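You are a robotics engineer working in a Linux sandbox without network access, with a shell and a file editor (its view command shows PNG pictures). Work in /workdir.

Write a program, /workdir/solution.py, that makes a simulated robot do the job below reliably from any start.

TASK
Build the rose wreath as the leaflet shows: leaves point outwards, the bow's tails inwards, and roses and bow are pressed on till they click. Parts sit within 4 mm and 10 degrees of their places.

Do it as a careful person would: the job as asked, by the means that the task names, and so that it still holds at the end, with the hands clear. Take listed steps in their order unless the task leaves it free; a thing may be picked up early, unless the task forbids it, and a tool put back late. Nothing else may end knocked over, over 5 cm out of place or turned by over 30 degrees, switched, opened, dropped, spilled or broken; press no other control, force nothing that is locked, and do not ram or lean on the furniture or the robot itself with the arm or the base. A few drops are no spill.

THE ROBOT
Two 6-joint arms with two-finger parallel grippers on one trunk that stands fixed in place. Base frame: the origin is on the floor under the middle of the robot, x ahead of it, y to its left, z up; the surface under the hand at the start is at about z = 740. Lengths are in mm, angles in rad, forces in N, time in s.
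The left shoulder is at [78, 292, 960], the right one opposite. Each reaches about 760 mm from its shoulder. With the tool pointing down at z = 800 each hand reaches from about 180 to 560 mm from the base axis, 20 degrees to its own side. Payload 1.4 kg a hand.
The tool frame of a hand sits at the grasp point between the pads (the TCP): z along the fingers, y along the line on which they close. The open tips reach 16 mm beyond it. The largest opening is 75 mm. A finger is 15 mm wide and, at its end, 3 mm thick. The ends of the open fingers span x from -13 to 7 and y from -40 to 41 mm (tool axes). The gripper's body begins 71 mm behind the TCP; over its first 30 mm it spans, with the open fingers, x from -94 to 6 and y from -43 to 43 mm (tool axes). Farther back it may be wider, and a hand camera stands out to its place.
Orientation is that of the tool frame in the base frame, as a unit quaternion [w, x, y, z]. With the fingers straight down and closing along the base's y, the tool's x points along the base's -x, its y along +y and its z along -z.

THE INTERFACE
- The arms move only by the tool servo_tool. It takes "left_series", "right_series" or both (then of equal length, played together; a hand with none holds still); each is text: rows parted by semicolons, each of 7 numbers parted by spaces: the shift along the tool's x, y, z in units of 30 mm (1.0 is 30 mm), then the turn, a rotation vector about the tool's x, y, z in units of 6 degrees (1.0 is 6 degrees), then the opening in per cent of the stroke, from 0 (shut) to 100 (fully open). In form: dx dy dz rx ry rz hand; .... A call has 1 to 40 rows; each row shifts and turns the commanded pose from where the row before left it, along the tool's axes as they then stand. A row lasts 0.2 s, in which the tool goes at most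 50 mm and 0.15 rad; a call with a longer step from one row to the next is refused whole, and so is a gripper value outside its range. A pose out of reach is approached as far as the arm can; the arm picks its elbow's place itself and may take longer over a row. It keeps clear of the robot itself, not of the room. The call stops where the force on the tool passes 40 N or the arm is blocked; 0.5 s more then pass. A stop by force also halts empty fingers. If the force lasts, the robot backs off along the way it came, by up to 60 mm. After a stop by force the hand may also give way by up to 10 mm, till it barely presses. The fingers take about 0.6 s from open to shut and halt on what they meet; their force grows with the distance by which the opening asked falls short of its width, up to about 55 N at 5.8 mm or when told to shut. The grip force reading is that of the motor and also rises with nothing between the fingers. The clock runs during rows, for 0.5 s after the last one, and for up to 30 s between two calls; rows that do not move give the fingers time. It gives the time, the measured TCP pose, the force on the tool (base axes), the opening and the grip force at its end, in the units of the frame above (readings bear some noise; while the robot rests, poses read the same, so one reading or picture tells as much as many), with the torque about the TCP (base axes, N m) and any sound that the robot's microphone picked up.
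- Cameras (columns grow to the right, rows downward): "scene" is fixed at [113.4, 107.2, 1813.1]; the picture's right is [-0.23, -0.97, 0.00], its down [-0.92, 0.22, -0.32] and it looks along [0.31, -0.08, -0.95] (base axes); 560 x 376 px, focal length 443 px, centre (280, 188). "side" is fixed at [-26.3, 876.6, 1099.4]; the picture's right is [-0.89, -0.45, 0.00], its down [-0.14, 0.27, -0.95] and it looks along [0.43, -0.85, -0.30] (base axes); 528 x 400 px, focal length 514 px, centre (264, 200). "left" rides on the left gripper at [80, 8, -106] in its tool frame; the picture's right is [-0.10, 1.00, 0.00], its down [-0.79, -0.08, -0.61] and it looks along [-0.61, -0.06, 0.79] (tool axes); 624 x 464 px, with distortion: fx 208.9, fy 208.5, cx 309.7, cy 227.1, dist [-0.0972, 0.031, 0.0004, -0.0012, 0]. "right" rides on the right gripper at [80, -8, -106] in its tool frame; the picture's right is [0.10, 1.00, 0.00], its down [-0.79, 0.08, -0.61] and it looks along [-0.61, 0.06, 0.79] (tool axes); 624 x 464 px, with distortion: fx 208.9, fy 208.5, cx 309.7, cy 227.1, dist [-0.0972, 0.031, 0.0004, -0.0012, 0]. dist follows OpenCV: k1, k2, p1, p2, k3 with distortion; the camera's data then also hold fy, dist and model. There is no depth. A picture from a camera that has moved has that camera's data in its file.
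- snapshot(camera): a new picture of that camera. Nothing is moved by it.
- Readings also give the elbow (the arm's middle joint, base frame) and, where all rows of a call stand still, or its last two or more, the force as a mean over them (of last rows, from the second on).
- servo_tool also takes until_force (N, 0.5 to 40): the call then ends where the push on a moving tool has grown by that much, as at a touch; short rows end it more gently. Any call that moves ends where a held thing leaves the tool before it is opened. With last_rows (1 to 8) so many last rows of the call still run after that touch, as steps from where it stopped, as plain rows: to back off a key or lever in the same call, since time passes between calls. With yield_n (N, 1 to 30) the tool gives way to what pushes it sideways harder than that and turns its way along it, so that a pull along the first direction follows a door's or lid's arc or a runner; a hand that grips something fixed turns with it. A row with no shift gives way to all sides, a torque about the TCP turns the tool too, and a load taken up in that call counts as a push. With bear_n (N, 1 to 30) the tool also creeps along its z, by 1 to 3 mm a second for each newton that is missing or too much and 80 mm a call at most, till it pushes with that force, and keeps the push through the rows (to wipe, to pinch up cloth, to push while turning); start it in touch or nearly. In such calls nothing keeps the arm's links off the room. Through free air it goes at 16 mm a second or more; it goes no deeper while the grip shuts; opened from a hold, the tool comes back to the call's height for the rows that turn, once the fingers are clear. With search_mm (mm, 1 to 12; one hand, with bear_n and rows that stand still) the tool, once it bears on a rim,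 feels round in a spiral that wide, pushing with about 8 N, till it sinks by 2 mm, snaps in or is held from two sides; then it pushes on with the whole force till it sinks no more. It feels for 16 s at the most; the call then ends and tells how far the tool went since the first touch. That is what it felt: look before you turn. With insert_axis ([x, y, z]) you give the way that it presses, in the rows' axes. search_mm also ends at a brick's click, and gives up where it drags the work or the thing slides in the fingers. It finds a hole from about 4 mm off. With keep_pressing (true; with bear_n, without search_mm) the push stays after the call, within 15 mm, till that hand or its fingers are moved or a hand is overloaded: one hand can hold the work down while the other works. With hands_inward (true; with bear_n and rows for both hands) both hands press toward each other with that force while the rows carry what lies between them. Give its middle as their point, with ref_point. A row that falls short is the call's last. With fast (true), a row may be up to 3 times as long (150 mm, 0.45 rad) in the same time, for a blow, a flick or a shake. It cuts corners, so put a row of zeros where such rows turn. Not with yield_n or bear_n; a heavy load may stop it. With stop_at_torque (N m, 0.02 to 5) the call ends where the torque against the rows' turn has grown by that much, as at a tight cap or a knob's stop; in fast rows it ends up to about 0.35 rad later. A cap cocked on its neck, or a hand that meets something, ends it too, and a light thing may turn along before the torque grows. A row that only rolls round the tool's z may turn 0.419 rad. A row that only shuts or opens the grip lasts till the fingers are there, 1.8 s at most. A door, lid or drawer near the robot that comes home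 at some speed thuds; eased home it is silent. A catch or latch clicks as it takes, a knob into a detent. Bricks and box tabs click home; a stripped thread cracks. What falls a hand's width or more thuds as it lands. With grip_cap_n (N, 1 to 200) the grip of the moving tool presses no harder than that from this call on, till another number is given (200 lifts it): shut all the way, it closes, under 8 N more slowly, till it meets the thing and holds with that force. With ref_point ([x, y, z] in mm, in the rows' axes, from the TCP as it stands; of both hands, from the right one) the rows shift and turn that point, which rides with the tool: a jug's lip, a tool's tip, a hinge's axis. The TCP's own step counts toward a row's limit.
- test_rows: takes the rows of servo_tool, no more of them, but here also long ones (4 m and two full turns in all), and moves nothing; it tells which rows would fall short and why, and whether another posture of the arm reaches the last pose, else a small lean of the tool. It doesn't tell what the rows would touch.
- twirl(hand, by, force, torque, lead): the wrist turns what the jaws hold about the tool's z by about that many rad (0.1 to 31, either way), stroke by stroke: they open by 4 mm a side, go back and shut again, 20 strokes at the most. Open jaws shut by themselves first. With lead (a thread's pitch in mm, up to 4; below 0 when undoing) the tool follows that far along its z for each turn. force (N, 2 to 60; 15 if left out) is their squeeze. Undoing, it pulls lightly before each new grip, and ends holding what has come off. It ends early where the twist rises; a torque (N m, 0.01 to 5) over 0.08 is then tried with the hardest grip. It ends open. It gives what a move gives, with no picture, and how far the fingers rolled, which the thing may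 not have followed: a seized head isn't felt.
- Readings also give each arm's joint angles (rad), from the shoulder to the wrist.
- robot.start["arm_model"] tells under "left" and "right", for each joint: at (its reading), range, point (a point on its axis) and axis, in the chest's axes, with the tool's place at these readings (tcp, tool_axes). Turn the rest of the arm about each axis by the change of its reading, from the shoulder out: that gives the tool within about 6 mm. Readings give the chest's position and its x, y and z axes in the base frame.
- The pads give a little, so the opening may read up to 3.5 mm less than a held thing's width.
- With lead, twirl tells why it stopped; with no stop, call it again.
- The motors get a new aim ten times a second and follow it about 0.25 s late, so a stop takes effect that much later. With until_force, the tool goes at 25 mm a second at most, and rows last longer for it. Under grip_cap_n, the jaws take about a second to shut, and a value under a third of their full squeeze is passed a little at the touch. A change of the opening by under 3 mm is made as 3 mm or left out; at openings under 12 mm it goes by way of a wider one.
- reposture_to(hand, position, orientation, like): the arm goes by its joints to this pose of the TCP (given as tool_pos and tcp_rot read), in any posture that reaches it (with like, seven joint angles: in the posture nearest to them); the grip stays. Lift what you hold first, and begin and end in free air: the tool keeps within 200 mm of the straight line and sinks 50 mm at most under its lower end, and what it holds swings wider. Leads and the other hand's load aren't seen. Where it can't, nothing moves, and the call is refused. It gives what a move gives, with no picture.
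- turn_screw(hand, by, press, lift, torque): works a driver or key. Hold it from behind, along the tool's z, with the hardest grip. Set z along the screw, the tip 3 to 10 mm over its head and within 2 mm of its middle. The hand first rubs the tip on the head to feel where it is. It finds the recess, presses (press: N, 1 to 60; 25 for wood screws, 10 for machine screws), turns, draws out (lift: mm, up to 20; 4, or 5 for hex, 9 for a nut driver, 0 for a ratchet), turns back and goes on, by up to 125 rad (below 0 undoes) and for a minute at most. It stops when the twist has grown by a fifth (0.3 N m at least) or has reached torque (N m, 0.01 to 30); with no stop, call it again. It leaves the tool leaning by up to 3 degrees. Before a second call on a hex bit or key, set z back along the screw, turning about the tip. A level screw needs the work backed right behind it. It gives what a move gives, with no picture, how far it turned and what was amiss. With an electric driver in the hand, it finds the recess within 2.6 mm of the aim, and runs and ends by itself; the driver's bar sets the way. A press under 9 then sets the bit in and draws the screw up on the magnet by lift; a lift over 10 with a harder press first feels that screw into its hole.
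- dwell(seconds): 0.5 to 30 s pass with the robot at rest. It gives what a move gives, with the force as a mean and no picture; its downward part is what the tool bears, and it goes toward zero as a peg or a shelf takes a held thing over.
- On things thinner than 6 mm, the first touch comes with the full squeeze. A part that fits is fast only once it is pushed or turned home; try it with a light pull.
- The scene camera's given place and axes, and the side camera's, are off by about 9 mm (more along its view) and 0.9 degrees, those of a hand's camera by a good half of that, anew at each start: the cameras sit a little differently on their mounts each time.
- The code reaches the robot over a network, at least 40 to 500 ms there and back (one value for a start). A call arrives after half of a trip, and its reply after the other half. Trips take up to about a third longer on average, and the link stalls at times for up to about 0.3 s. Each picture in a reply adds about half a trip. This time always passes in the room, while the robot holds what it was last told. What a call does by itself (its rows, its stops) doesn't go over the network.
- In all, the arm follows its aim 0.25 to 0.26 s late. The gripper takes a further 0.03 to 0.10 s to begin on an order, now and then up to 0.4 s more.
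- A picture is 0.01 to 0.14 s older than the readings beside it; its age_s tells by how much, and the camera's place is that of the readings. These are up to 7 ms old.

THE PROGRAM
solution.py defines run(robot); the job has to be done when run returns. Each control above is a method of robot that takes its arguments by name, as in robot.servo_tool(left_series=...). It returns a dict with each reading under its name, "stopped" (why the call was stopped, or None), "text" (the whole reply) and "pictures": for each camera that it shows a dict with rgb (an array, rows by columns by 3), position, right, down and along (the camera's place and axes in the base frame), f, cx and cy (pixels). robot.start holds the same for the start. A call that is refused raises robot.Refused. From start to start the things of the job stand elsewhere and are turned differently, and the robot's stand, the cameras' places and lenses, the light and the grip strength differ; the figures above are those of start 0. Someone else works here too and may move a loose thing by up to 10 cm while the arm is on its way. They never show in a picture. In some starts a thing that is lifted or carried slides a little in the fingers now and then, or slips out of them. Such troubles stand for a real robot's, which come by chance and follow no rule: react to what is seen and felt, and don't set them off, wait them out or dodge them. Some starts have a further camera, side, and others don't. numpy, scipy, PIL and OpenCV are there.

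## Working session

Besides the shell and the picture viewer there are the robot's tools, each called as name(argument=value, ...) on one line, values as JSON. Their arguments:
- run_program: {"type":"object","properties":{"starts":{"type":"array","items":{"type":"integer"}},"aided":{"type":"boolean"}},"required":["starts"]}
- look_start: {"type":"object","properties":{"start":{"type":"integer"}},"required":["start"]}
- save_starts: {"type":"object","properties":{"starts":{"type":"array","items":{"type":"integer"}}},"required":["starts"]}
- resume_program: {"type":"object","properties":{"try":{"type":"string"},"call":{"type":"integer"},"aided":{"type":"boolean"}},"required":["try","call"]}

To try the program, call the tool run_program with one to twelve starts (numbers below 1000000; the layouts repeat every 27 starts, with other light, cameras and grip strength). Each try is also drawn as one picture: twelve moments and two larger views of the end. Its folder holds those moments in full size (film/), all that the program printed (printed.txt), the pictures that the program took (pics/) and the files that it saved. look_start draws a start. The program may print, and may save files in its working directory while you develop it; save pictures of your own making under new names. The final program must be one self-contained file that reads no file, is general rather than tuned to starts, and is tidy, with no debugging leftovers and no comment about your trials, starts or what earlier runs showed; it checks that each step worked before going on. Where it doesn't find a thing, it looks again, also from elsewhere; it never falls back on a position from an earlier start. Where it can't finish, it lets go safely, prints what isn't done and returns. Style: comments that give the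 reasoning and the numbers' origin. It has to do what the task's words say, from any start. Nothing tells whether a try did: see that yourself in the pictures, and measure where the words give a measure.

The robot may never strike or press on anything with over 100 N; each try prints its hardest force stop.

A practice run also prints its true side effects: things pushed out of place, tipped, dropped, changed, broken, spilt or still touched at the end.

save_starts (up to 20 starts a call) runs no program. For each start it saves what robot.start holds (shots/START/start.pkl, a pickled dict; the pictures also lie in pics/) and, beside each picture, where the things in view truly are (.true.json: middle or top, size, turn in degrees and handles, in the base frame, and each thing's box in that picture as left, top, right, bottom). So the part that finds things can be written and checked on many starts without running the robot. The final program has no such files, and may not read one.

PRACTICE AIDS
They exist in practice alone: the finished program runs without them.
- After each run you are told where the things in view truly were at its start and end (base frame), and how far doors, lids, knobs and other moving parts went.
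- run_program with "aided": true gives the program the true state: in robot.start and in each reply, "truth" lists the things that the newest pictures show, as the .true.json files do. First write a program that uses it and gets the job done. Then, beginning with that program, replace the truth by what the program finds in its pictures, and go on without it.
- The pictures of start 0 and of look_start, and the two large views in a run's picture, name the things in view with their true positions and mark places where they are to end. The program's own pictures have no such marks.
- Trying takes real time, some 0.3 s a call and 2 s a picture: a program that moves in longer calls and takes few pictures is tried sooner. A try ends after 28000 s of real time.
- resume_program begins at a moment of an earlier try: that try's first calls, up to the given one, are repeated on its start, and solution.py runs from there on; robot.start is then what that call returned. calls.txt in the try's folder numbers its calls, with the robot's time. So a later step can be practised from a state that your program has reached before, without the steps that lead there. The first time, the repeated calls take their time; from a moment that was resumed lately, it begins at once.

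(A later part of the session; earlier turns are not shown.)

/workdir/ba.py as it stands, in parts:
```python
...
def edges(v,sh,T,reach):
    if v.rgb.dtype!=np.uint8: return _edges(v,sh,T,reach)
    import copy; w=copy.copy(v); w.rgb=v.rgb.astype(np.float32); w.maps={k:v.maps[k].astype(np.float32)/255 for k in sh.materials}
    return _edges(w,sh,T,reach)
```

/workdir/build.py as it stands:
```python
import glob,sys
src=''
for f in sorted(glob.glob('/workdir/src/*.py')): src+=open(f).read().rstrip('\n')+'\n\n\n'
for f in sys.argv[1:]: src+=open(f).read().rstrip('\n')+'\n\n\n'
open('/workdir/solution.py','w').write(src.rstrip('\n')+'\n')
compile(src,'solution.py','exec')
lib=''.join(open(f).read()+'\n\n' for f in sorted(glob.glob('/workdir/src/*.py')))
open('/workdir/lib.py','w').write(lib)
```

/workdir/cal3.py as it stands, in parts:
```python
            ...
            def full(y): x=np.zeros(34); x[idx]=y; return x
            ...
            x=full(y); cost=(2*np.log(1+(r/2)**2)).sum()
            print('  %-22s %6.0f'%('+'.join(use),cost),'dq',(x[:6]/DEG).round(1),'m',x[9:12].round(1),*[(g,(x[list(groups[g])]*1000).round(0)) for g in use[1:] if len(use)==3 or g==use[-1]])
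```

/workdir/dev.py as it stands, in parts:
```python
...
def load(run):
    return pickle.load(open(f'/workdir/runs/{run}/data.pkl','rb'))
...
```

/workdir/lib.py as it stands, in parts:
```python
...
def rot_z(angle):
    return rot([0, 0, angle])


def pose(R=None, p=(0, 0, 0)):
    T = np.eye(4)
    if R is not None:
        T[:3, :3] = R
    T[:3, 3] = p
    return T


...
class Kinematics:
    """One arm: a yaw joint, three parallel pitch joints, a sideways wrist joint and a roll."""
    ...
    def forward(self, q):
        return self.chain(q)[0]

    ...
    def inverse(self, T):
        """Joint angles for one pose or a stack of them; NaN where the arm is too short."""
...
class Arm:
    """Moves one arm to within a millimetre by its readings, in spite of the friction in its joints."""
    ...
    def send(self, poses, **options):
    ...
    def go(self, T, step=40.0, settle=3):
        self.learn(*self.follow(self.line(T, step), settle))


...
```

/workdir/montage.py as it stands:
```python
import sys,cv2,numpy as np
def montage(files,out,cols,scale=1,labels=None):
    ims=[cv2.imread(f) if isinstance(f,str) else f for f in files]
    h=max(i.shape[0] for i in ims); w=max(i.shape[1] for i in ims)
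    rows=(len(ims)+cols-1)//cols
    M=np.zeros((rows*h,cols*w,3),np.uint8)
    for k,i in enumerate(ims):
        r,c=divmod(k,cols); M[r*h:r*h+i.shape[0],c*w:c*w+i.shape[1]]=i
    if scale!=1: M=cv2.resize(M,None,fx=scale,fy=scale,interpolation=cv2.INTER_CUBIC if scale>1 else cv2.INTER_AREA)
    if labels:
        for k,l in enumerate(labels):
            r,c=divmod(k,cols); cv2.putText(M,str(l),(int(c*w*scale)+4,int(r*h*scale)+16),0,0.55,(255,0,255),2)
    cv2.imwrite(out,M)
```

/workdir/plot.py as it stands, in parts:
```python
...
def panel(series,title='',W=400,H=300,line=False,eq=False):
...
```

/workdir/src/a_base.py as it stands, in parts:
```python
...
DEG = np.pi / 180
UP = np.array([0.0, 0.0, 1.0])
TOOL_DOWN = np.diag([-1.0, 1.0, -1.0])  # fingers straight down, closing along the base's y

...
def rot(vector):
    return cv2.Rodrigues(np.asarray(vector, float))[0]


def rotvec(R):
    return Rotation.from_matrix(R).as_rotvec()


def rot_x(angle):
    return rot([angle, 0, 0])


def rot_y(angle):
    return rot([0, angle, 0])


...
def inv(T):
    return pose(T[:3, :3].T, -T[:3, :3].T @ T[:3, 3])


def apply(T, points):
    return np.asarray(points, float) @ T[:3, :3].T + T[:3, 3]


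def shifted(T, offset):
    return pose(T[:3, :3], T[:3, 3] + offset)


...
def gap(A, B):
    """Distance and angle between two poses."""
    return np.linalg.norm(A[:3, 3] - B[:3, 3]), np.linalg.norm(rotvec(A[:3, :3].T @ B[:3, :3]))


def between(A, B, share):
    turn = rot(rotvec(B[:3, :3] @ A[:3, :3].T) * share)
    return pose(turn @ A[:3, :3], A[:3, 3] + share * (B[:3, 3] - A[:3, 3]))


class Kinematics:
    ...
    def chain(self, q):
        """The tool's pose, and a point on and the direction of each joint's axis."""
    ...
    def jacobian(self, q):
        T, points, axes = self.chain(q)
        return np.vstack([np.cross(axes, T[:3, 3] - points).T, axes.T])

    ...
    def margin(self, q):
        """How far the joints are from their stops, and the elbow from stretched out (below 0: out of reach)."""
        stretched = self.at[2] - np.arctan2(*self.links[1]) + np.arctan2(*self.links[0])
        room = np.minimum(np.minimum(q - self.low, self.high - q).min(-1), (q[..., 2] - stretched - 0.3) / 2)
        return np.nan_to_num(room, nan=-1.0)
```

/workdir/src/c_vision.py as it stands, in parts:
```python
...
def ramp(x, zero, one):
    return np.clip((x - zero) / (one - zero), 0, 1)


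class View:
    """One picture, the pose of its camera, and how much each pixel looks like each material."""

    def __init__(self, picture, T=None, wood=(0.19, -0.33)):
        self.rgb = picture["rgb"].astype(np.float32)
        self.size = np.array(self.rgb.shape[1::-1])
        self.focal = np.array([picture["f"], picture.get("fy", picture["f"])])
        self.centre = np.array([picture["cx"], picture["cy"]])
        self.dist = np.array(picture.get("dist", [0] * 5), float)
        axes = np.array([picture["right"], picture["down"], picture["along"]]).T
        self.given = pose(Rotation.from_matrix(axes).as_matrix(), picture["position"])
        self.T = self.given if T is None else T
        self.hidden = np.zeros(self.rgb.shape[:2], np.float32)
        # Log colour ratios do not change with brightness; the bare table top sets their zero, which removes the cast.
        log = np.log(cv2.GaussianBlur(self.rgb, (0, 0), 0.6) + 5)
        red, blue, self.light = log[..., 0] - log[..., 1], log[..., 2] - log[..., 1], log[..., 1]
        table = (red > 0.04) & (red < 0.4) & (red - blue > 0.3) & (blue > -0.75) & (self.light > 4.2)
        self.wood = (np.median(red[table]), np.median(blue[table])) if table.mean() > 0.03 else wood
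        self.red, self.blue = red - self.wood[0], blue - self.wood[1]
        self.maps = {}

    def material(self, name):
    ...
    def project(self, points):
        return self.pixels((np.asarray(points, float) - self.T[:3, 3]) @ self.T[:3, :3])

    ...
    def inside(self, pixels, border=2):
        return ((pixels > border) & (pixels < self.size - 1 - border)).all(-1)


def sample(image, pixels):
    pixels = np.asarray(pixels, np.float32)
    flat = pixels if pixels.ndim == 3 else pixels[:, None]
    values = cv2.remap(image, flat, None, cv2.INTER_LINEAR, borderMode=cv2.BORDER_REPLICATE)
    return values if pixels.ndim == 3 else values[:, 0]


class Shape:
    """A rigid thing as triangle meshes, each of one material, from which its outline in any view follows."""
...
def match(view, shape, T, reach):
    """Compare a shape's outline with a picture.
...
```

View /workdir/tmp/a.png

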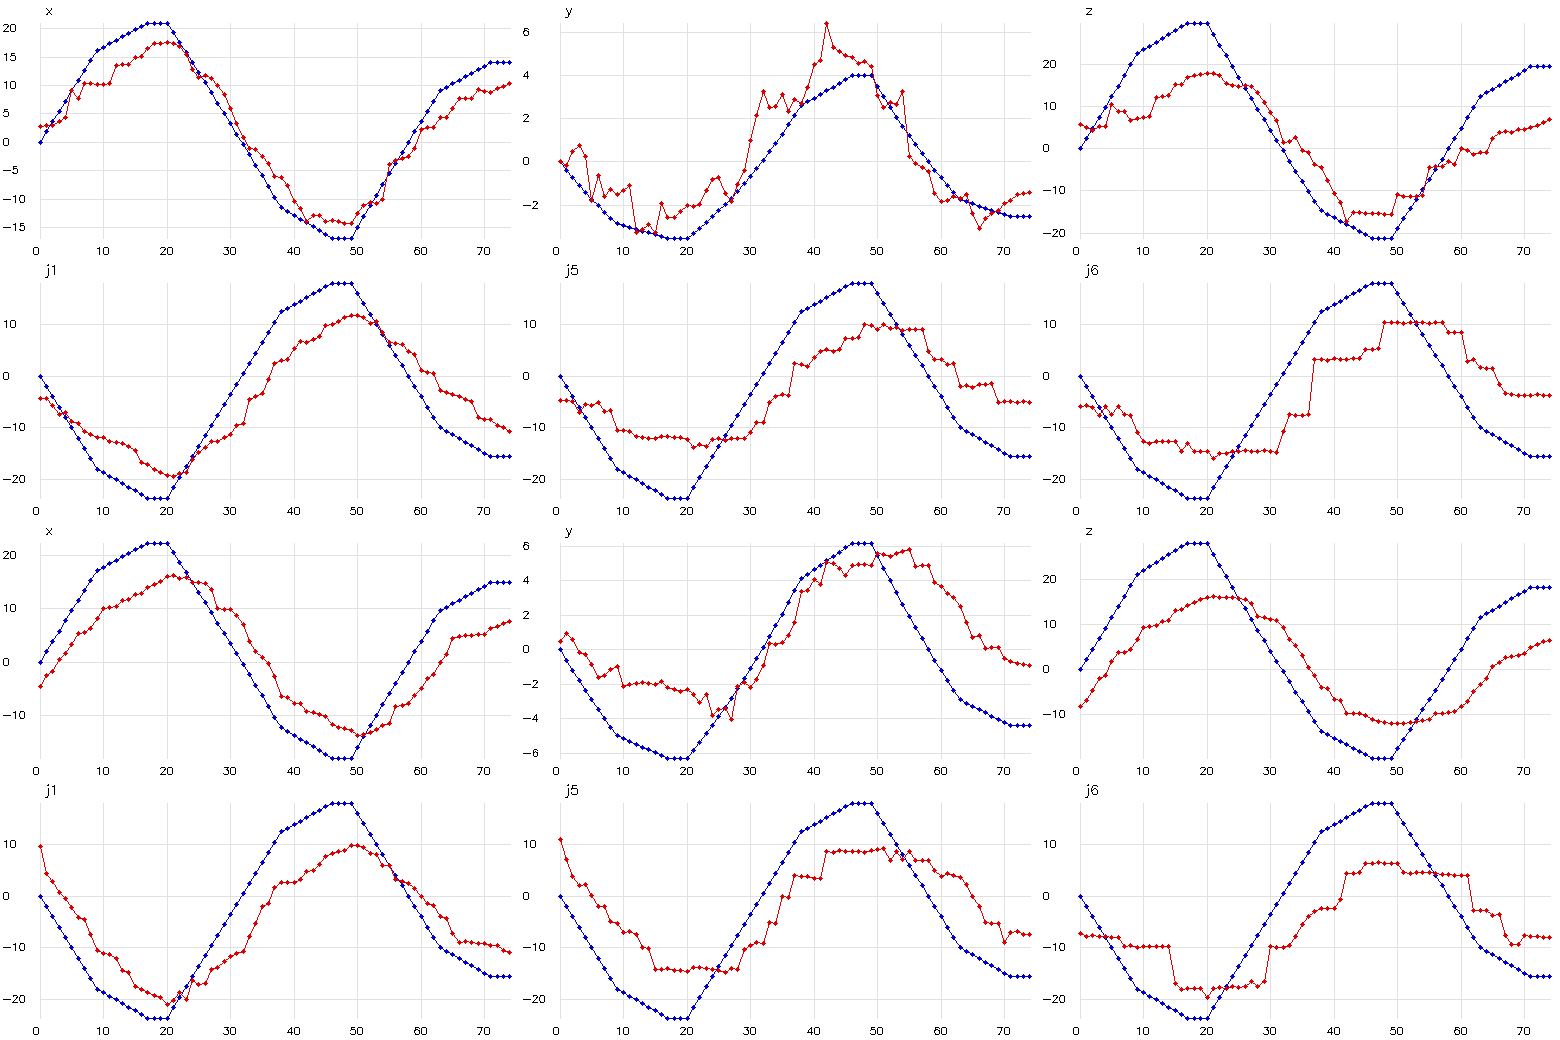

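```bash
cd /workdir && cat > exps/e6.py <<'E'
import pickle
def run(robot):
    log=[]; a=Arm(robot,'left')
    def rec(tag): log.append((tag,a.reply['clock'],a.kin.inverse(a.command),np.array(a.reply['left_joint angles'])[Kinematics.JOINTS],a.read,a.command))
    q0=np.array([0.58,1.14,0.66,1.33,1.58,0.61]); T=a.kin.forward(q0); a.go(T); a.send([T]*5)
    for i in range(12): a.send([T]*3); rec('zero')
    for i in range(20): a.send([T@pose(None,[0,0,0.02*(i%2)])]*3); rec('tiny z')
    for i in range(20): a.send([T@pose(None,[0,0,0.3*(i%2)])]*3); rec('0.3 z')
    for i in range(20): a.send([T@pose(None,[0,0,2*(i%2)])]*3); rec('2 z')
    for i in range(20): a.send([T@pose(rot_z(0.03*(i%2)))]*3); rec('roll')
    for i in range(16): a.send([T@pose(rot_z(0.05))]*3+[T]*3); rec('roll back')
    for i in range(16): a.send([T@pose(rot_z(0.005*j)) for j in list(range(10))+list(range(10,-1,-1))]+[T]*2); rec('roll slow')
    print(a.reply['text'])
    pickle.dump(log,open('data.pkl','wb'))
E
python3 build.py exps/e6.py
```

```text
(no output)
```

run_program(starts=[0], aided=true)

```text
start 0: the program ran to its end; ended at 230 s after 126 calls; force stops 0; side effects: none; picture: runs/009_start0/film.png
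truly, at the start (base frame, mm): looped wreath arc middle [584.0, 93.0, 751.0], turned -84.0 degrees; plain wreath arc middle [593.0, 306.0, 757.0], turned -77.0 degrees; plain wreath arc middle [460.0, 399.0, 765.0], turned -90.0 degrees; plain wreath arc middle [370.0, 463.0, 765.0], turned -108.0 degrees; leaf sprig middle [457.0, 239.0, 742.0], turned 67.0 degrees; leaf sprig middle [477.0, -160.0, 759.0], turned 0.0 degrees; leaf sprig middle [280.0, -104.0, 749.0], turned 7.0 degrees; leaf sprig middle [616.0, -58.0, 742.0], turned 74.0 degrees; leaf sprig middle [603.0, -300.0, 742.0], turned -58.0 degrees; wreath rose middle [343.0, 71.0, 756.0], turned -41.0 degrees; wreath rose middle [365.0, -329.0, 756.0], turned 51.0 degrees; wreath rose middle [402.0, -160.0, 770.0], turned -90.0 degrees; wreath rose middle [354.0, -253.0, 770.0], turned -13.0 degrees; wreath rose middle [266.0, -32.0, 756.0], turned 49.0 degrees; wreath rose middle [267.0, -286.0, 756.0], turned 55.0 degrees; satin bow middle [298.0, 231.0, 754.0], turned -148.0 degrees
truly, at the end (base frame, mm): looped wreath arc middle [584.0, 93.0, 751.0], turned -84.0 degrees; plain wreath arc middle [593.0, 306.0, 757.0], turned -77.0 degrees; plain wreath arc middle [460.0, 399.0, 765.0], turned -90.0 degrees; plain wreath arc middle [370.0, 463.0, 765.0], turned -108.0 degrees; leaf sprig middle [457.0, 239.0, 742.0], turned 67.0 degrees; leaf sprig middle [477.0, -160.0, 759.0], turned 0.0 degrees; leaf sprig middle [280.0, -104.0, 749.0], turned 7.0 degrees; leaf sprig middle [616.0, -58.0, 742.0], turned 74.0 degrees; leaf sprig middle [603.0, -300.0, 742.0], turned -58.0 degrees; wreath rose middle [343.0, 71.0, 756.0], turned -41.0 degrees; wreath rose middle [365.0, -329.0, 756.0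], turned 51.0 degrees; wreath rose middle [402.0, -160.0, 770.0], turned -90.0 degrees; wreath rose middle [354.0, -253.0, 770.0], turned -13.0 degrees; wreath rose middle [266.0, -32.0, 756.0], turned 49.0 degrees; wreath rose middle [267.0, -286.0, 756.0], turned 55.0 degrees; satin bow middle [298.0, 231.0, 754.0], turned -148.0 degrees
clock: 229.6
left_tool_pos: [448.4, 16.6, 835.0]
left_tcp_rot: [0.009, -0.007, 1.0, -0.002]
left_ft_force: [-1.9, 1.6, -0.1]
left_mean force: [-0.45, 0.34, 0.33]
left_ft_torque: [-0.04, 0.02, -0.04]
left_width: 75.2
left_grip_force: 0.1
left_joint angles: [0.581, 1.143, 0.0, 0.642, 1.339, 1.578, 0.595]
left_elbow: [278.0, 157.0, 1069.2]
right_tool_pos: [288.7, -418.6, 955.6]
right_tcp_rot: [-0.011, 0.004, 1.0, -0.003]
right_ft_force: [0.3, 0.3, 0.0]
right_mean force: [-0.15, -0.15, -0.33]
right_ft_torque: [0.0, 0.03, 0.03]
right_width: 75.2
right_grip_force: 0.0
right_joint angles: [-0.403, 0.117, 0.0, 1.803, 1.239, 1.583, -0.396]
right_elbow: [107.0, -319.9, 1222.0]
left joints allow a turn about the tool's z of: [2.793, -1.396]
chest position: [-0.0, 0.1, 959.9]
chest axes: [[1.0, 0.0, 0.0], [0.0, 1.0, 0.0], [0.0, 0.0, 1.0]]
```

```bash
cd /workdir && cat > tmp/v2.py <<'E'
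import sys; sys.path.insert(0,'/workdir')
from dev import *
log=load('009_start0')
c=np.array([l[2] for l in log]); q=np.array([l[3] for l in log]); n=np.arange(len(c))
montage([panel([(n,(c[:,j]-c[0,j])*1000),(n,(q[:,j]-c[0,j])*1000)],'j%d'%(j+1),780,260,True) for j in range(6)],'tmp/a.png',2)
E
python3 tmp/v2.py
```

```text
(no output)
```

View /workdir/tmp/a.png

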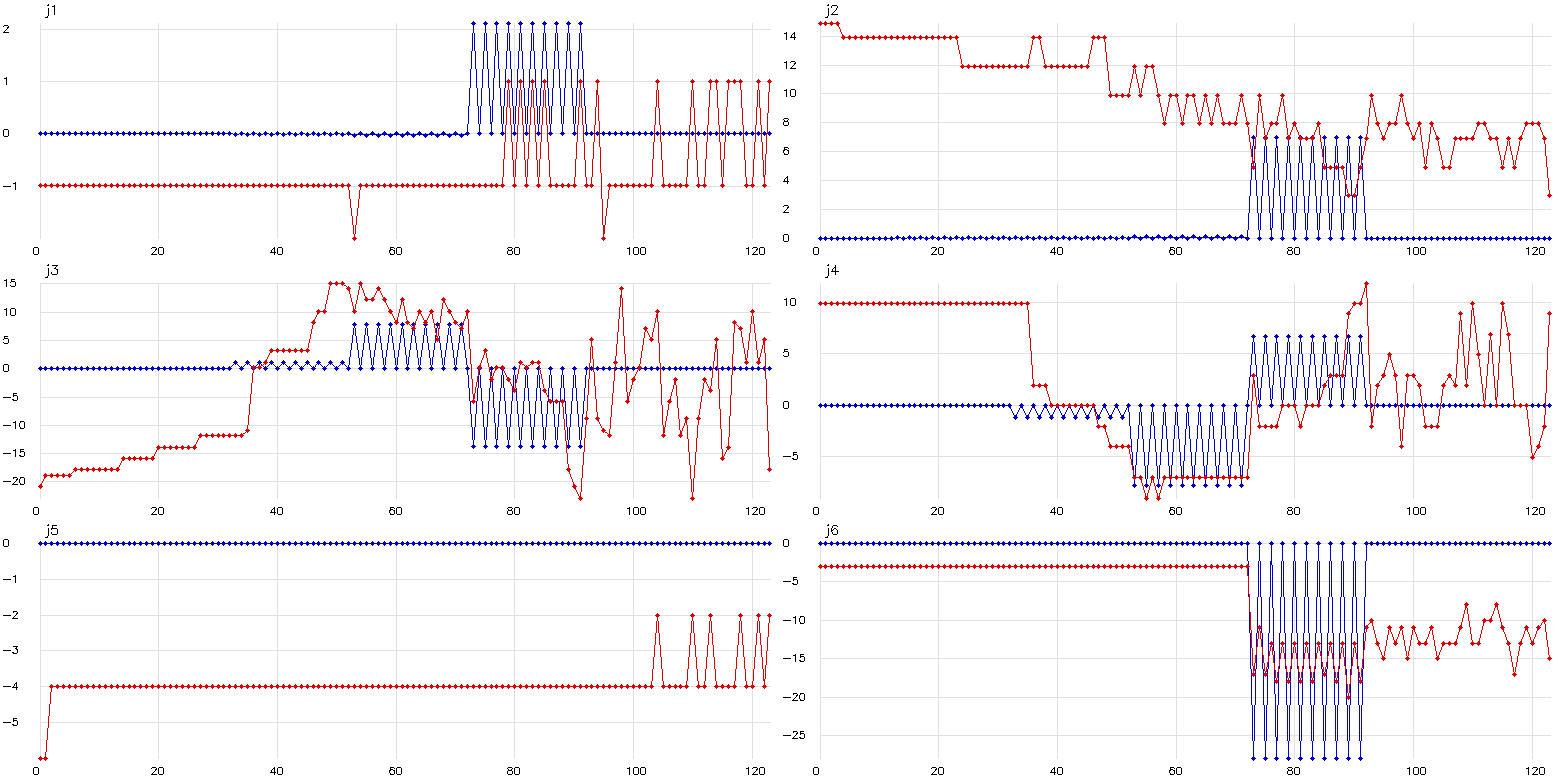

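```bash
cd /workdir && export OMP_NUM_THREADS=1
sed -i "s/for use in(.*):$/for use in(['off','base'],['off','base','lash'],['off','base','lash','flex'],['off','base','lash','flex','gain']):/" cal3.py && sed -i "s/if len(use)==3 or g==use\[-1\]/if g in('base',use[-1])/; s/'dq',(x\[:6\]\/DEG).round(1),'m',x\[9:12\].round(1),//" cal3.py && python3 cal3.py | sed 's/array//g' | head -20
```

```text
007_start0 left
  off+base                  238 ('base', ([ -4., -28.,  -5.,   5.,   3.,  -7.]))
  off+base+lash             140 ('base', ([ -3., -28.,  -4.,   4.,   3.,  -5.])) ('lash', ([-3., -2., -1., -1., -1., -1.]))
  off+base+lash+flex        113 ('base', ([ -3., -27.,  -5.,   4.,   2.,  -5.])) ('flex', ([ 1., -1., 12., 16.]))
  off+base+lash+flex+gain    109 ('base', ([ -3., -27.,  -5.,   5.,   2.,  -5.])) ('gain', ([ 2.,  4.,  2.,  5., -1., -0.]))
007_start0 right
  off+base                  164 ('base', ([  3., -14.,   3.,   4.,  -2.,  -3.]))
  off+base+lash              98 ('base', ([  3., -15.,   2.,   3.,  -2.,  -2.])) ('lash', ([-3., -2., -1., -1., -1., -0.]))
  off+base+lash+flex         80 ('base', ([  3., -16.,   3.,   3.,  -2.,  -3.])) ('flex', ([ 1., -1., 11., 16.]))
  off+base+lash+flex+gain     76 ('base', ([  3., -16.,   3.,   3.,  -2.,  -3.])) ('gain', ([ 1., -5.,  3.,  1., -9., -1.]))
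007_start4 left
  off+base                  272 ('base', ([ 4., -6., -2.,  1., -2., -5.]))
  off+base+lash             106 ('base', ([ 2., -8.,  0., -0., -2., -1.])) ('lash', ([-3., -2., -0., -0., -1., -1.]))
  off+base+lash+flex        101 ('base', ([ 1., -9.,  0., -1., -2.,  0.])) ('flex', ([-0.,  1.,  3., 11.]))
  off+base+lash+flex+gain     85 ('base', ([  0., -10.,   1.,  -1.,  -2.,   2.])) ('gain', ([-0., -4., 10., 12.,  2., -1.]))
007_start4 right
  off+base                  202 ('base', ([  3., -20.,  -2.,  -2.,  -2.,  -3.]))
  off+base+lash              98 ('base', ([  2., -22.,  -3.,  -2.,  -2.,  -2.])) ('lash', ([-3., -1., -0., -0., -2., -1.]))
  off+base+lash+flex         81 ('base', ([  2., -20.,  -3.,  -2.,  -2.,  -2.])) ('flex', ([ 1., -1.,  8., 11.]))
  off+base+lash+flex+gain     79 ('base', ([  2., -20.,  -3.,  -2.,  -2.,  -1.])) ('gain', ([-1., -2., -1.,  3., -3., -0.]))
```

```bash
cd /workdir && python3 - <<'E'
s=open('src/a_base.py').read()
s=s.replace('''def between(A, B, share):''','''def nudge(T, move, pivot):
    """Turn a pose about a pivot by move[3:], then shift it by move[:3]."""
    R = rot(move[3:])
    return pose(R, pivot - R @ pivot + move[:3]) @ T


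def twist(A, B, pivot):
    """The move that nudges A into B."""
    D = B @ inv(A)
    return np.r_[apply(D, pivot) - pivot, rotvec(D[:3, :3])]


def screws(axes, points, pivot):
    """The moves at a pivot that unit turns about some axes make, as columns."""
    return np.vstack([np.cross(axes, pivot - points).T, np.transpose(axes)])


def freedoms(T, pivot):
    """The moves at a pivot that unit shifts along, and unit turns about, a frame's own axes make."""
    return np.hstack([np.vstack([T[:3, :3], np.zeros((3, 3))]), screws(T[:3, :3].T, T[:3, 3], pivot)])


def small(move):
    return pose(rot(move[3:]), move[:3])


def heading_of(T):
    return np.arctan2(T[1, 0], T[0, 0])


def between(A, B, share):''')
s=s.replace("        return np.vstack([np.cross(axes, T[:3, 3] - points).T, axes.T])","        return screws(axes, points, T[:3, 3])")
s=s.replace("TOOL_DOWN = np.diag","TABLE, BOARD_TOP = 740.0, 754.0\nTOOL_DOWN = np.diag")
open('src/a_base.py','w').write(s)
E
cat > src/b_arm.py <<'E'
class Arm:
    """One arm: where its tool truly is, and how to bring it to a place in spite of the friction in its joints."""

    # A joint only starts once its command leads by enough to break its friction, so it rests within a band
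    # round the command.  Half widths and middles (reading minus command), from slow to-and-fro steps.
    BAND = np.array([9.0, 24.0, 13.0, 9.0, 9.0, 10.0]) / 1000
    BIAS = np.array([0.0, 3.0, 2.0, 1.0, 0.0, 0.0]) / 1000
    STILL = np.array([0.7, 0.7, 1.0, 1.5, 2.0, 4.0]) / 1000  # smaller joint moves (0.3 mm at the tool) are left out
    # The errors of the readings, as usual value and spread: six numbers each for the joints' zeros, their backlash
    # and their sag per metre of lever, and for the seats of the shoulder and of the camera.
    USUAL = np.r_[np.zeros(6), -0.003, -0.002, -0.0005, -0.0005, -0.0013, -0.0008, np.zeros(18)]
    SPREAD = np.r_[[0.04] * 6, [0.0007] * 6, 1e-6, 0.02, 0.05, 0.05, 0.02, 1e-6,
                   4, 3, 4, 0.006, 0.018, 0.006, 5, 5, 6, 0.007, 0.007, 0.007]

    def __init__(self, robot, side):
        self.robot, self.side, self.sign = robot, side, 1 if side == "left" else -1
        self.kin = Kinematics(robot.start["arm_model"][side], np.array(robot.start["chest position"]))
        self.shoulder = pose(None, [*self.kin.foot, self.kin.shoulder[1]])
        self.errors = self.USUAL.copy()
        self.band, self.bias = self.BAND.copy(), self.BIAS.copy()
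        self.slack = np.zeros(6)  # the side of its backlash on which each joint lies, -1 to 1
        self.opening = 100.0
        self.q = None
        self.take(robot.start)
        self.command = self.read
        self.mount = inv(self.read) @ camera_pose(robot.start["pictures"][side])

    # ---- where it is

    def take(self, reply):
        self.reply = reply
        w, x, y, z = reply[self.side + "_tcp_rot"]
        self.note(pose(Rotation.from_quat([x, y, z, w]).as_matrix(), reply[self.side + "_tool_pos"]))
        self.width = reply[self.side + "_width"]
        self.force = np.array(reply.get(self.side + "_mean force", reply[self.side + "_ft_force"]))

    def note(self, read):
        q = self.kin.inverse(read)
        if self.q is not None:
            self.slack = np.clip(self.slack + (q - self.q) / 0.004, -1, 1)
        self.read, self.q = read, q

    def seat(self):
        return self.shoulder @ small(self.errors[18:24]) @ inv(self.shoulder)

    def bends(self, q, slack):
        """What each of the joints' 18 errors is multiplied by."""
        return np.array([np.ones(6), slack, self.kin.jacobian(q)[2] / 1000])

    def bend(self, q, slack):
        return (self.bends(q, slack) * self.errors[:18].reshape(3, 6)).sum(0)

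    @property
    def tool(self):
        return self.seat() @ self.kin.forward(self.q + self.bend(self.q, self.slack))

    @property
    def eye(self):
        """The camera in the tool frame."""
        return self.mount @ small(self.errors[24:])

    def camera(self, q, slack):
        """The camera's true pose at these readings, and its move for a unit of each error."""
        bends, seat = self.bends(q, slack), self.seat()
        tool, points, axes = self.kin.chain(q + (bends * self.errors[:18].reshape(3, 6)).sum(0))
        T = seat @ tool @ self.eye
        joints = screws(axes @ seat[:3, :3].T, apply(seat, points), T[:3, 3])
        return T, np.hstack([*(joints * bends[:, None]), freedoms(self.shoulder, T[:3, 3]), freedoms(T, T[:3, 3])])

    def posture(self, T):
        """Readings at which the tool truly has this pose (or these poses), without the backlash."""
        q = self.kin.inverse(inv(self.seat()) @ T)
        last = np.reshape(q, (-1, 6))[-1]
        return q - self.bend(np.where(np.isnan(last), self.q, last), np.zeros(6))

    def room(self, T):
        return self.kin.margin(self.posture(T))

    # ---- moving

    def send(self, poses, **options):
        """Play commanded poses, cut into rows within the limits of 50 mm and 0.15 rad."""
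        rows = []
        for T in poses:
            start = self.command
            distance, angle = gap(start, T)
            count = int(max(distance / 48, angle / 0.145)) + 1
            rows += [between(start, T, (i + 1) / count) for i in range(count)]
            self.command, first = T, first if len(rows) > count else start
        self.command = first
        for begin in range(0, len(rows), 40):
            series = []
            for T in rows[begin:begin + 40]:
                step = inv(self.command) @ T
                series.append(" ".join(f"{x:.5f}" for x in [*step[:3, 3] / 30, *rotvec(step[:3, :3]) / (6 * DEG), self.opening]))
                self.command = T
            self.take(self.robot.servo_tool(**{self.side + "_series": "; ".join(series)}, **options))
            if self.reply["stopped"]:
                break
        return self.reply

    def follow(self, path, rest=2, **options):
        """Run through postures, each joint's command leading by its friction band, and learn the bands from the end."""
        start, before = self.q, self.q
        poses, way, run = [], np.zeros(6), np.zeros(6)
        for q in path:
            moves = np.abs(q - before) > self.STILL
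            turned = moves & (np.sign(q - before) != way)
            way = np.where(moves, np.sign(q - before), way)
            run = np.where(turned, 0, run) + np.where(moves, np.abs(q - before), 0)
            before = np.where(moves, q, before)
            lead = np.where(way == 0, 0.4 * self.slack, way) * self.band
            poses.append(self.kin.forward(before - self.bias + lead))
        self.send(poses + poses[-1:] * rest, **options)
        if not self.reply["stopped"]:
            miss = np.where(way == 0, 0, np.clip(self.q - before, -0.012, 0.012))
            self.bias = np.clip(self.bias + 0.5 * miss, -0.03, 0.03)
            self.band = np.clip(self.band - 0.2 * way * miss, 0.6 * self.BAND, 1.5 * self.BAND)
        return self.reply

    def line(self, T, step=40.0):
        start = self.tool
        distance, angle = gap(start, T)
        count = int(max(distance / step, angle / 0.12)) + 1
        return self.posture(np.array([between(start, T, (i + 1) / count) for i in range(count)]))

    def go(self, T, within=None, step=40.0, **options):
        """Move along a straight line; with a tolerance, go on correcting till the tool is that near."""
        for _ in range(7):
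            path = self.line(T, step)
            lash = self.errors[6:12]
            ahead = path[-1] - self.q - lash * self.slack
            self.follow(path - lash * np.where(np.abs(ahead) > self.STILL, np.sign(ahead), self.slack), **options)
            distance, angle = gap(self.tool, T)
            if self.reply["stopped"] or within is None or max(distance, 60 * angle) < within:
                break
        return self.reply

    def swing(self, T):
        """Move with all joints turning evenly, which never leaves their ranges."""
        goal = self.posture(T)
        count = int(np.abs((goal - self.q) * [1, 1, 1, 0.8, 0.6, 0.6]).max() / 0.07) + 1
        return self.follow(np.linspace(self.q, goal, count + 1)[1:])

    def grip(self, width, **options):
        self.opening = np.clip(width / 0.75, 0, 100)
        return self.send([self.command] * 5, **options)
E
python3 - <<'E'
s=open('/workdir/src/c_vision.py').read()
s=s.replace('''class View:''','''def camera_pose(picture):
    axes = np.array([picture["right"], picture["down"], picture["along"]]).T
    return pose(Rotation.from_matrix(axes).as_matrix(), picture["position"])


class View:''')
s=s.replace('''        axes = np.array([picture["right"], picture["down"], picture["along"]]).T
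        self.given = pose(Rotation.from_matrix(axes).as_matrix(), picture["position"])
''','''        self.given = camera_pose(picture)
''')
s+='''

def fit(views, shape, T, spread, reaches, prior=None, pivot=None, trust=None):
    """Move a shape till its outline lies on the edges in the pictures.

    spread is the covariance of a move about the pivot away from the prior pose.  Gives the pose, the information
    that the pictures hold about such a move, and the share of the outline that lies on an edge."""
    prior = T if prior is None else prior
    pivot = apply(T, shape.middle) if pivot is None else pivot
    stiffness = np.linalg.inv(spread)
    for reach in reaches:
        H, g, met, whole = np.zeros((6, 6)), np.zeros(6), 0.0, 1e-6
        for view in views:
            points, moves, offsets, clear, lengths, free = match(view, shape, T, reach)
            lengths = np.minimum(lengths, 6) * (1 if trust is None else trust(points, T))
            J = np.c_[moves, np.cross(points - pivot, moves)]
            # Marks within some 20 pixels of each other err alike, hence the small weight of one pixel's length.
            weights = 0.05 * lengths * clear / ((reach / 4) ** 2 + offsets ** 2)
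            H += J.T @ (J * weights[:, None])
            g += J.T @ (weights * offsets)
            met, whole = met + (lengths * clear * np.exp(-0.5 * offsets ** 2)).sum(), whole + (lengths * free).sum()
        T = nudge(T, np.linalg.solve(H + stiffness, g + stiffness @ twist(T, prior, pivot)), pivot)
    return T, H, met / whole


def loose(shift, turn):
    """A covariance from the spreads of shift and turn, each one number or three."""
    return np.diag(np.r_[np.ones(3) * shift, np.ones(3) * turn] ** 2)
'''
open('/workdir/src/c_vision.py','w').write(s)
E
cat > src/d_shapes.py <<'E'
# ---------------------------------------------------------------- the things

def prism(material, *layers):
    """A closed mesh over convex polygons with equally many corners."""
    n, points, faces = len(layers[0]), np.vstack(layers).astype(float), []
    top = len(points) - n
    for low in range(0, top, n):
        for i in range(n):
            a, b = low + i, low + (i + 1) % n
            faces += [[a, b, b + n], [a, b + n, a + n]]
    for i in range(1, n - 1):
        faces += [[0, i + 1, i], [top, top + i, top + i + 1]]
    faces = np.array(faces)
    outward = (np.cross(points[faces[:, 0]], points[faces[:, 1]]) * points[faces[:, 2]]).sum() > 0
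    return material, points, faces if outward else faces[:, ::-1]


def at_height(points, z):
    return np.c_[np.array(points), np.full(len(points), z)]


def circle(radius, z, corners=12, middle=(0, 0)):
    angles = np.arange(corners) * 2 * np.pi / corners
    return at_height(np.c_[np.cos(angles), np.sin(angles)] * radius + middle, z)


def block(material, low, high):
    corners = [[low[0], low[1]], [high[0], low[1]], [high[0], high[1]], [low[0], high[1]]]
    return prism(material, at_height(corners, low[2]), at_height(corners, high[2]))


def polar(radius, degrees, ahead=0.0):
    return (rot_z(degrees * DEG) @ [radius, ahead, 0])[:2]


# All sizes were measured from close pictures of the parts.  An arc's frame is at the middle of the ring, on the
# underside, with the arc across its x: the dovetail is at -45 degrees, the socket at +45.
RING_IN, RING_OUT, RING_MID, RING_TOP = 63.0, 97.2, 80.0, 13.6
PEG_TOP, SLOT_RADIUS = 21.6, 87.0
PEGS = {"looped": [0.0], "plain": [-23.1, 23.1]}
SLOTS = {"looped": [-28.2, 28.2], "plain": [0.0]}
BOARD_HALF = np.array([130.2, 115.3])


def arc_pieces(kind):
    depth, pieces = 11.9, []
    rims = [[polar(np.sqrt(r * r - depth ** 2), 45, -depth)] + [polar(r, a) for a in (21.6, 8.6, -8.3, -21.2, -45)]
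            for r in (RING_IN, RING_OUT)]
    for i in range(5):
        (near, far), ends = rims[0][i:i + 2], [np.arctan2(y, x) / DEG for x, y in rims[1][i:i + 2]]
        corners = [near] + [polar(RING_OUT, a) for a in np.linspace(*ends, 5)] + [far]
        pieces.append(prism("green", at_height(corners, 0), at_height(corners, RING_TOP)))

    def dovetail(chamfer, z):
        neck, head, length = 5.0 - chamfer, 8.5 - 1.5 * chamfer, 12.2 - chamfer
        return at_height([polar(RING_MID + u, -45, -v) for u, v in ((-neck, 0), (neck, 0), (head, length), (-head, length))], z)

    pieces.append(prism("green", dovetail(1, 0), dovetail(0, 1.5), dovetail(0, RING_TOP - 1.5), dovetail(1, RING_TOP)))
    for side, radius, rim in ((-1, RING_IN, rims[0]), (1, RING_OUT, rims[1])):
        jaw = [polar(radius, 45), polar(RING_MID + side * 5.65, 45), polar(RING_MID + side * 9.55, 45, -depth), rim[0]]
        pieces.append(prism("green", at_height(jaw, 0), at_height(jaw, RING_TOP)))
    for angle in PEGS[kind]:
        layers = ((2.85, RING_TOP), (2.85, PEG_TOP - 1), (1.85, PEG_TOP))
        pieces.append(prism("brass", *(circle(r, z, 12, polar(RING_MID, angle)) for r, z in layers)))
    for angle in SLOTS[kind]:
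        corners = [polar(SLOT_RADIUS + 1.75 * u, angle, 3.55 * v) for u, v in ((-1, -1), (1, -1), (1, 1), (-1, 1))]
        pieces.append(("dark", at_height(corners, RING_TOP + 0.02), [[0, 1, 2], [0, 2, 3]]))
    return pieces


BOARD = Shape([block("grey", [*-BOARD_HALF, 0], [*BOARD_HALF, BOARD_TOP - TABLE])], spacing=6)
E
cat > src/e_calib.py <<'E'
# ---------------------------------------------------------------- calibration

def find_board(view, low, high, turns, cell=3.0):
    """The place and turn, within bounds, at which a board best covers the grey in a picture."""
    reach = 190
    xs, ys = np.meshgrid(*(np.arange(a - reach, b + reach, cell) for a, b in zip(low, high)), indexing="ij")
    points = np.dstack([xs, ys, np.full(xs.shape, BOARD_TOP - 2)])
    pixels = view.project(points)
    seen = view.inside(pixels) & (apply(inv(view.T), points)[..., 2] > 30) & (sample(view.hidden, pixels) < 0.5)
    grey = sample(view.material("grey"), pixels)
    wood = ramp(np.hypot(sample(view.red, pixels), sample(view.blue, pixels)), 0.22, 0.12)
    signed = ((grey - wood) * seen).astype(np.float32)
    span = np.arange(-reach, reach, cell)
    u, v = np.meshgrid(span, span, indexing="ij")
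    best = (-np.inf,)
    for turn in turns:
        out = (np.abs(np.dstack([u, v]) @ rot_z(turn)[:2, :2]) - BOARD_HALF).max(2)
        kernel = np.where(np.abs(out) < 24, -np.sign(out), 0.2 * (out < 0)).astype(np.float32)
        score = cv2.matchTemplate(signed, kernel, cv2.TM_CCORR) / np.abs(kernel).sum()
        i, j = np.unravel_index(score.argmax(), score.shape)
        best = max(best, (score[i, j], low[0] + i * cell, low[1] + j * cell, turn))
    return best[0], np.array(best[1:])


def lying(place, z=TABLE):
    return pose(rot_z(place[2]), [place[0], place[1], z])


class Calibration:
    """Learns the arms' errors, and the places of the two boards, from every picture that shows a board's edges."""

    NOISE = loose(0.25, 0.0012)  # of one camera pose, beyond what the errors of Arm explain

    def __init__(self, arms, boards):
        self.arms, self.boards, self.first = arms, np.array(boards), np.array(boards)
        self.sights = []

    def add(self, view, board, T, H, noise=0.0):
        """Note that a picture shows a board (or, with None, something lying flat) at the pose T."""
        weight = H @ np.linalg.inv(np.eye(6) + (self.NOISE + noise) @ H)
        self.sights.append((self.arms.index(view.arm), view.q, view.slack, board, inv(view.T) @ T, weight))

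    def glance(self, view):
        """A rough sight of each board, which can be had while the errors are still several degrees."""
        for board, place in enumerate(self.boards):
            score, found = find_board(view, place[:2] - 66, place[:2] + 66, place[2] + np.arange(-9, 10, 1.5) * DEG)
            if score > 0.2:
                T = lying(found)
                H = self.information(view, T)
                M = freedoms(T, view.T[:3, 3])
                self.add(view, board, T, H, M @ loose([3, 3, 25], [0.1, 0.1, 0.02]) @ M.T)

    def information(self, view, T):
        points, moves, _, _, lengths, free = match(view, BOARD, T, 2)
        J = np.c_[moves, np.cross(points - view.T[:3, 3], moves)]
        return J.T @ (J * (0.01 * np.minimum(lengths, 6) * free)[:, None])

    def measure(self, view, reaches=(5, 3, 2)):
        for board, place in enumerate(self.boards):
            # A board's side is too dark to tell from its shadow: only the top's edges are trusted.
            T, H, share = fit([view], BOARD, lying(place), loose(reaches[0], 0.004 * reaches[0]), reaches,
                              pivot=view.T[:3, 3], trust=lambda points, T: apply(inv(T), points)[:, 2] > 13.5)
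            if share > 0.35:
                self.add(view, board, T, H)

    def solve(self, rounds=2):
        """Robust least squares over both arms' errors and the boards' places."""
        usual = np.r_[Arm.USUAL, Arm.USUAL, self.first.ravel()]
        spread = np.r_[Arm.SPREAD, Arm.SPREAD, [20, 20, 0.05] * 2]
        for _ in range(rounds):
            x = np.r_[self.arms[0].errors, self.arms[1].errors, self.boards.ravel()]
            H, g = np.diag(spread ** -2.0), (usual - x) / spread ** 2
            self.misses = []  #DEV
            for number, q, slack, board, seen, weight in self.sights:
                camera, moves = self.arms[number].camera(q, slack)
                T = lying(self.boards[board])
                miss = twist(camera @ seen, T, camera[:3, 3])
                J = np.zeros((6, len(x)))
                J[:, 30 * number:30 * number + 30] = moves
                J[:, 60 + 3 * board:63 + 3 * board] = -freedoms(T, camera[:3, 3])[:, [0, 1, 5]]
                self.misses.append(miss @ weight @ miss)  #DEV
                weight = weight / (1 + miss @ weight @ miss / 12)
                H, g = H + J.T @ weight @ J, g + J.T @ weight @ miss
            x = x + np.linalg.solve(H, g)
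            self.arms[0].errors, self.arms[1].errors, self.boards = x[:30], x[30:60], x[60:].reshape(2, 3)

    def place(self, view):
        view.T = view.arm.camera(view.q, view.slack)[0]

    def start(self, views):
        for reaches in (None, None, (16, 12, 8, 5), (8, 5, 3, 2), (3, 2, 2)):
            self.sights = []
            for view in views:
                if reaches:
                    self.measure(view, reaches)
                else:
                    self.glance(view)
            self.solve(6)
            print(reaches, len(self.sights), np.median(self.misses).round(1), np.max(self.misses).round(1), self.boards.round(2).tolist())  #DEV
            for view in views:
                self.place(view)
E
cat > exps/common.py <<'E'
import pickle,time
def hide(v):
    cv2.fillPoly(v.hidden,[np.array([[232,195],[385,195],[480,290],[430,464],[200,464],[140,290]])],1)
def snap(robot,arm,log=None,tag=None):
    r=robot.snapshot(camera=arm.side); p=r['pictures'][arm.side]
    arm.note(camera_pose(p)@inv(arm.mount)); v=View(p,arm.camera(arm.q,arm.slack)[0]); v.arm,v.q,v.slack=arm,arm.q,arm.slack; hide(v); v.truth=r.get('truth')
    if log is not None: log.append(dict(cam=arm.side,pic=p,q=arm.q,slack=arm.slack,T=v.T,tool=arm.tool,width=arm.width,tag=tag,truth=v.truth))
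    return v
def park(a): a.swing(pose(rot_z(a.sign*0.9)@TOOL_DOWN,[200,a.sign*520,930]))
def looking(arm,target,distance,roll,out=0.,side=0.):
    "tool pose whose camera has the target in the middle of its free view"
    az=np.arctan2(*(target[:2]-arm.kin.foot)[::-1])
    R=rot_z(az)@rot_y(-out)@rot_x(side)@rot_z(roll)@TOOL_DOWN
    return pose(R,target-R@(arm.eye[:3,3]+distance*np.array([-0.2,0,0.98])))
def calibrate(robot,log):
    arms=[Arm(robot,s) for s in('left','right')]
    for a in arms: park(a)
    r=robot.snapshot(camera='scene'); scene=View(r['pictures']['scene']); log.append(dict(cam='scene',pic=r['pictures']['scene'],truth=r.get('truth')))
    boards=[find_board(scene,(300,130),(600,560),np.arange(-24,25,2)*DEG)[1],find_board(scene,(300,-380),(600,-60),np.arange(-24,25,2)*DEG)[1]]
    cal=Calibration(arms,boards); views=[]
    for a,own,other in((arms[0],*boards),(arms[1],*boards[::-1])):
        mid=(own+other)/2
        for place,d,roll,out,side in((own,340,0,.25,0),(own,290,1.5,.45,.2),(own,330,.7,.1,-.3),(own,260,-.6,.55,.1),(own,330,-1.5,.2,.3),(mid,300,-.8,.3,-.25),(mid,250,.1,.1,0),(mid,330,1.3,.5,.15)):
            for extra in np.arange(0,.8,.1):
                T=looking(a,np.r_[place[:2],TABLE],d,roll*a.sign,out+extra,side*a.sign)
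                if a.room(T)>0.1: break
            else: print('skip'); continue
            a.swing(T); views.append(snap(robot,a,log,'cal'))
        park(a)
    t=time.process_time(); cal.start(views); print('cal time',time.process_time()-t)
    for l,v in zip(log[1:],views): l['T']=v.T
    for a in arms: print((a.errors[:6]/DEG).round(1),a.errors[18:21].round(1),(a.errors[21:24]*1000).round(0),a.errors[24:27].round(1),(a.errors[27:]*1000).round(0))
    return arms,cal,r.get('truth')
def save(robot,arms,cal,log): pickle.dump((robot.start['arm_model'],robot.start['chest position'],log,[(a.errors,a.mount) for a in arms],cal.boards),open('data.pkl','wb'))
E
cat > exps/e7.py <<'E'
def run(robot):
    log=[]; arms,cal,truth=calibrate(robot,log); rng=np.random.default_rng(0)
    for a in arms:
        for w in(75,55,38,20,8,0,75):
            if w==75 and a.width>70: a.swing(pose(TOOL_DOWN,[380,a.sign*50,860]))
            a.grip(w)
            snap(robot,a,log,'fingers')
        n=[]
        for k in range(8):
            T=pose(rot_z(rng.uniform(-1,1))@TOOL_DOWN,[rng.uniform(300,400),a.sign*rng.uniform(30,150),rng.uniform(810,850)]) if k%2==0 else shifted(T,rng.normal(0,2,3))
            e=[]
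            for i in range(5): a.go(T); e.append(gap(a.tool,T)[0])
            print(np.round(e,1),end=' '); v=snap(robot,a,log,'check')
        print(); park(a)
    L,R=arms; P=np.array([380.,0,900])
    R.swing(pose(rot_z(0.3)@TOOL_DOWN,P)); R.go(pose(rot_z(0.3)@TOOL_DOWN,P),1)
    L.swing(pose(TOOL_DOWN,[300,330,930]))
    for turn in(0.3,1.2,1.87):
        R.swing(pose(rot_z(turn)@TOOL_DOWN,P))
        for tilt in(1.3,.9):
            Rm=rot_z(-0.1)@rot_x(-tilt)@TOOL_DOWN; T=pose(Rm,P+[0,0,30]-Rm@(L.eye[:3,3]+290*np.array([-0.2,0,0.98])))
            if L.room(T)<0.02: print('no',L.room(T)); continue
            L.swing(T); snap(robot,L,log,'gripper'); log[-1]['other']=R.tool
    save(robot,arms,cal,log)
E
python3 build.py exps/common.py exps/e7.py && python3 - <<'E'
import sys; sys.path.insert(0,'/workdir')
import pickle,numpy as np
from solution import *
class Rb: start=pickle.load(open('/workdir/shots/0/start.pkl','rb'))
L=Arm(Rb,'left'); P=np.array([380.,0,900])
for tilt in(1.3,.9):
    Rm=rot_z(-0.1)@rot_x(-tilt)@TOOL_DOWN; T=pose(Rm,P+[0,0,30]-Rm@(L.eye[:3,3]+290*np.array([-0.2,0,0.98]))); print(T[:3,3],L.room(T),L.posture(T))
E
```

```text
[417.88016259 165.79553746 985.22356484] -0.07934065755513187 [-0.04940811  0.78351556  1.23501994  1.61523066  0.30838985 -0.51256486]
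[ 414.40336961  131.14357816 1046.57821039] 0.04150014455610873 [0.10615301 0.57870763 1.06074161 1.49438986 0.67082018 0.0098983 ]
```

```bash
cd /workdir && python3 - <<'E'
s=open('exps/e7.py').read()
s=s.replace("""            Rm=rot_z(-0.1)@rot_x(-tilt)@TOOL_DOWN; T=pose(Rm,P+[0,0,30]-Rm@(L.eye[:3,3]+290*np.array([-0.2,0,0.98])))
""","""            for az in(0,.15,.3,.45,.6):
                Rm=rot_z(az)@rot_x(-tilt)@TOOL_DOWN; T=pose(Rm,P+[0,0,20]-Rm@(L.eye[:3,3]+280*np.array([-0.2,0,0.98])))
                if L.room(T)>0.1: break
""").replace("for tilt in(1.3,.9)","for tilt in(1.45,1.1)")
open('exps/e7.py','w').write(s)
E
python3 build.py exps/common.py exps/e7.py
```

```text
(no output)
```

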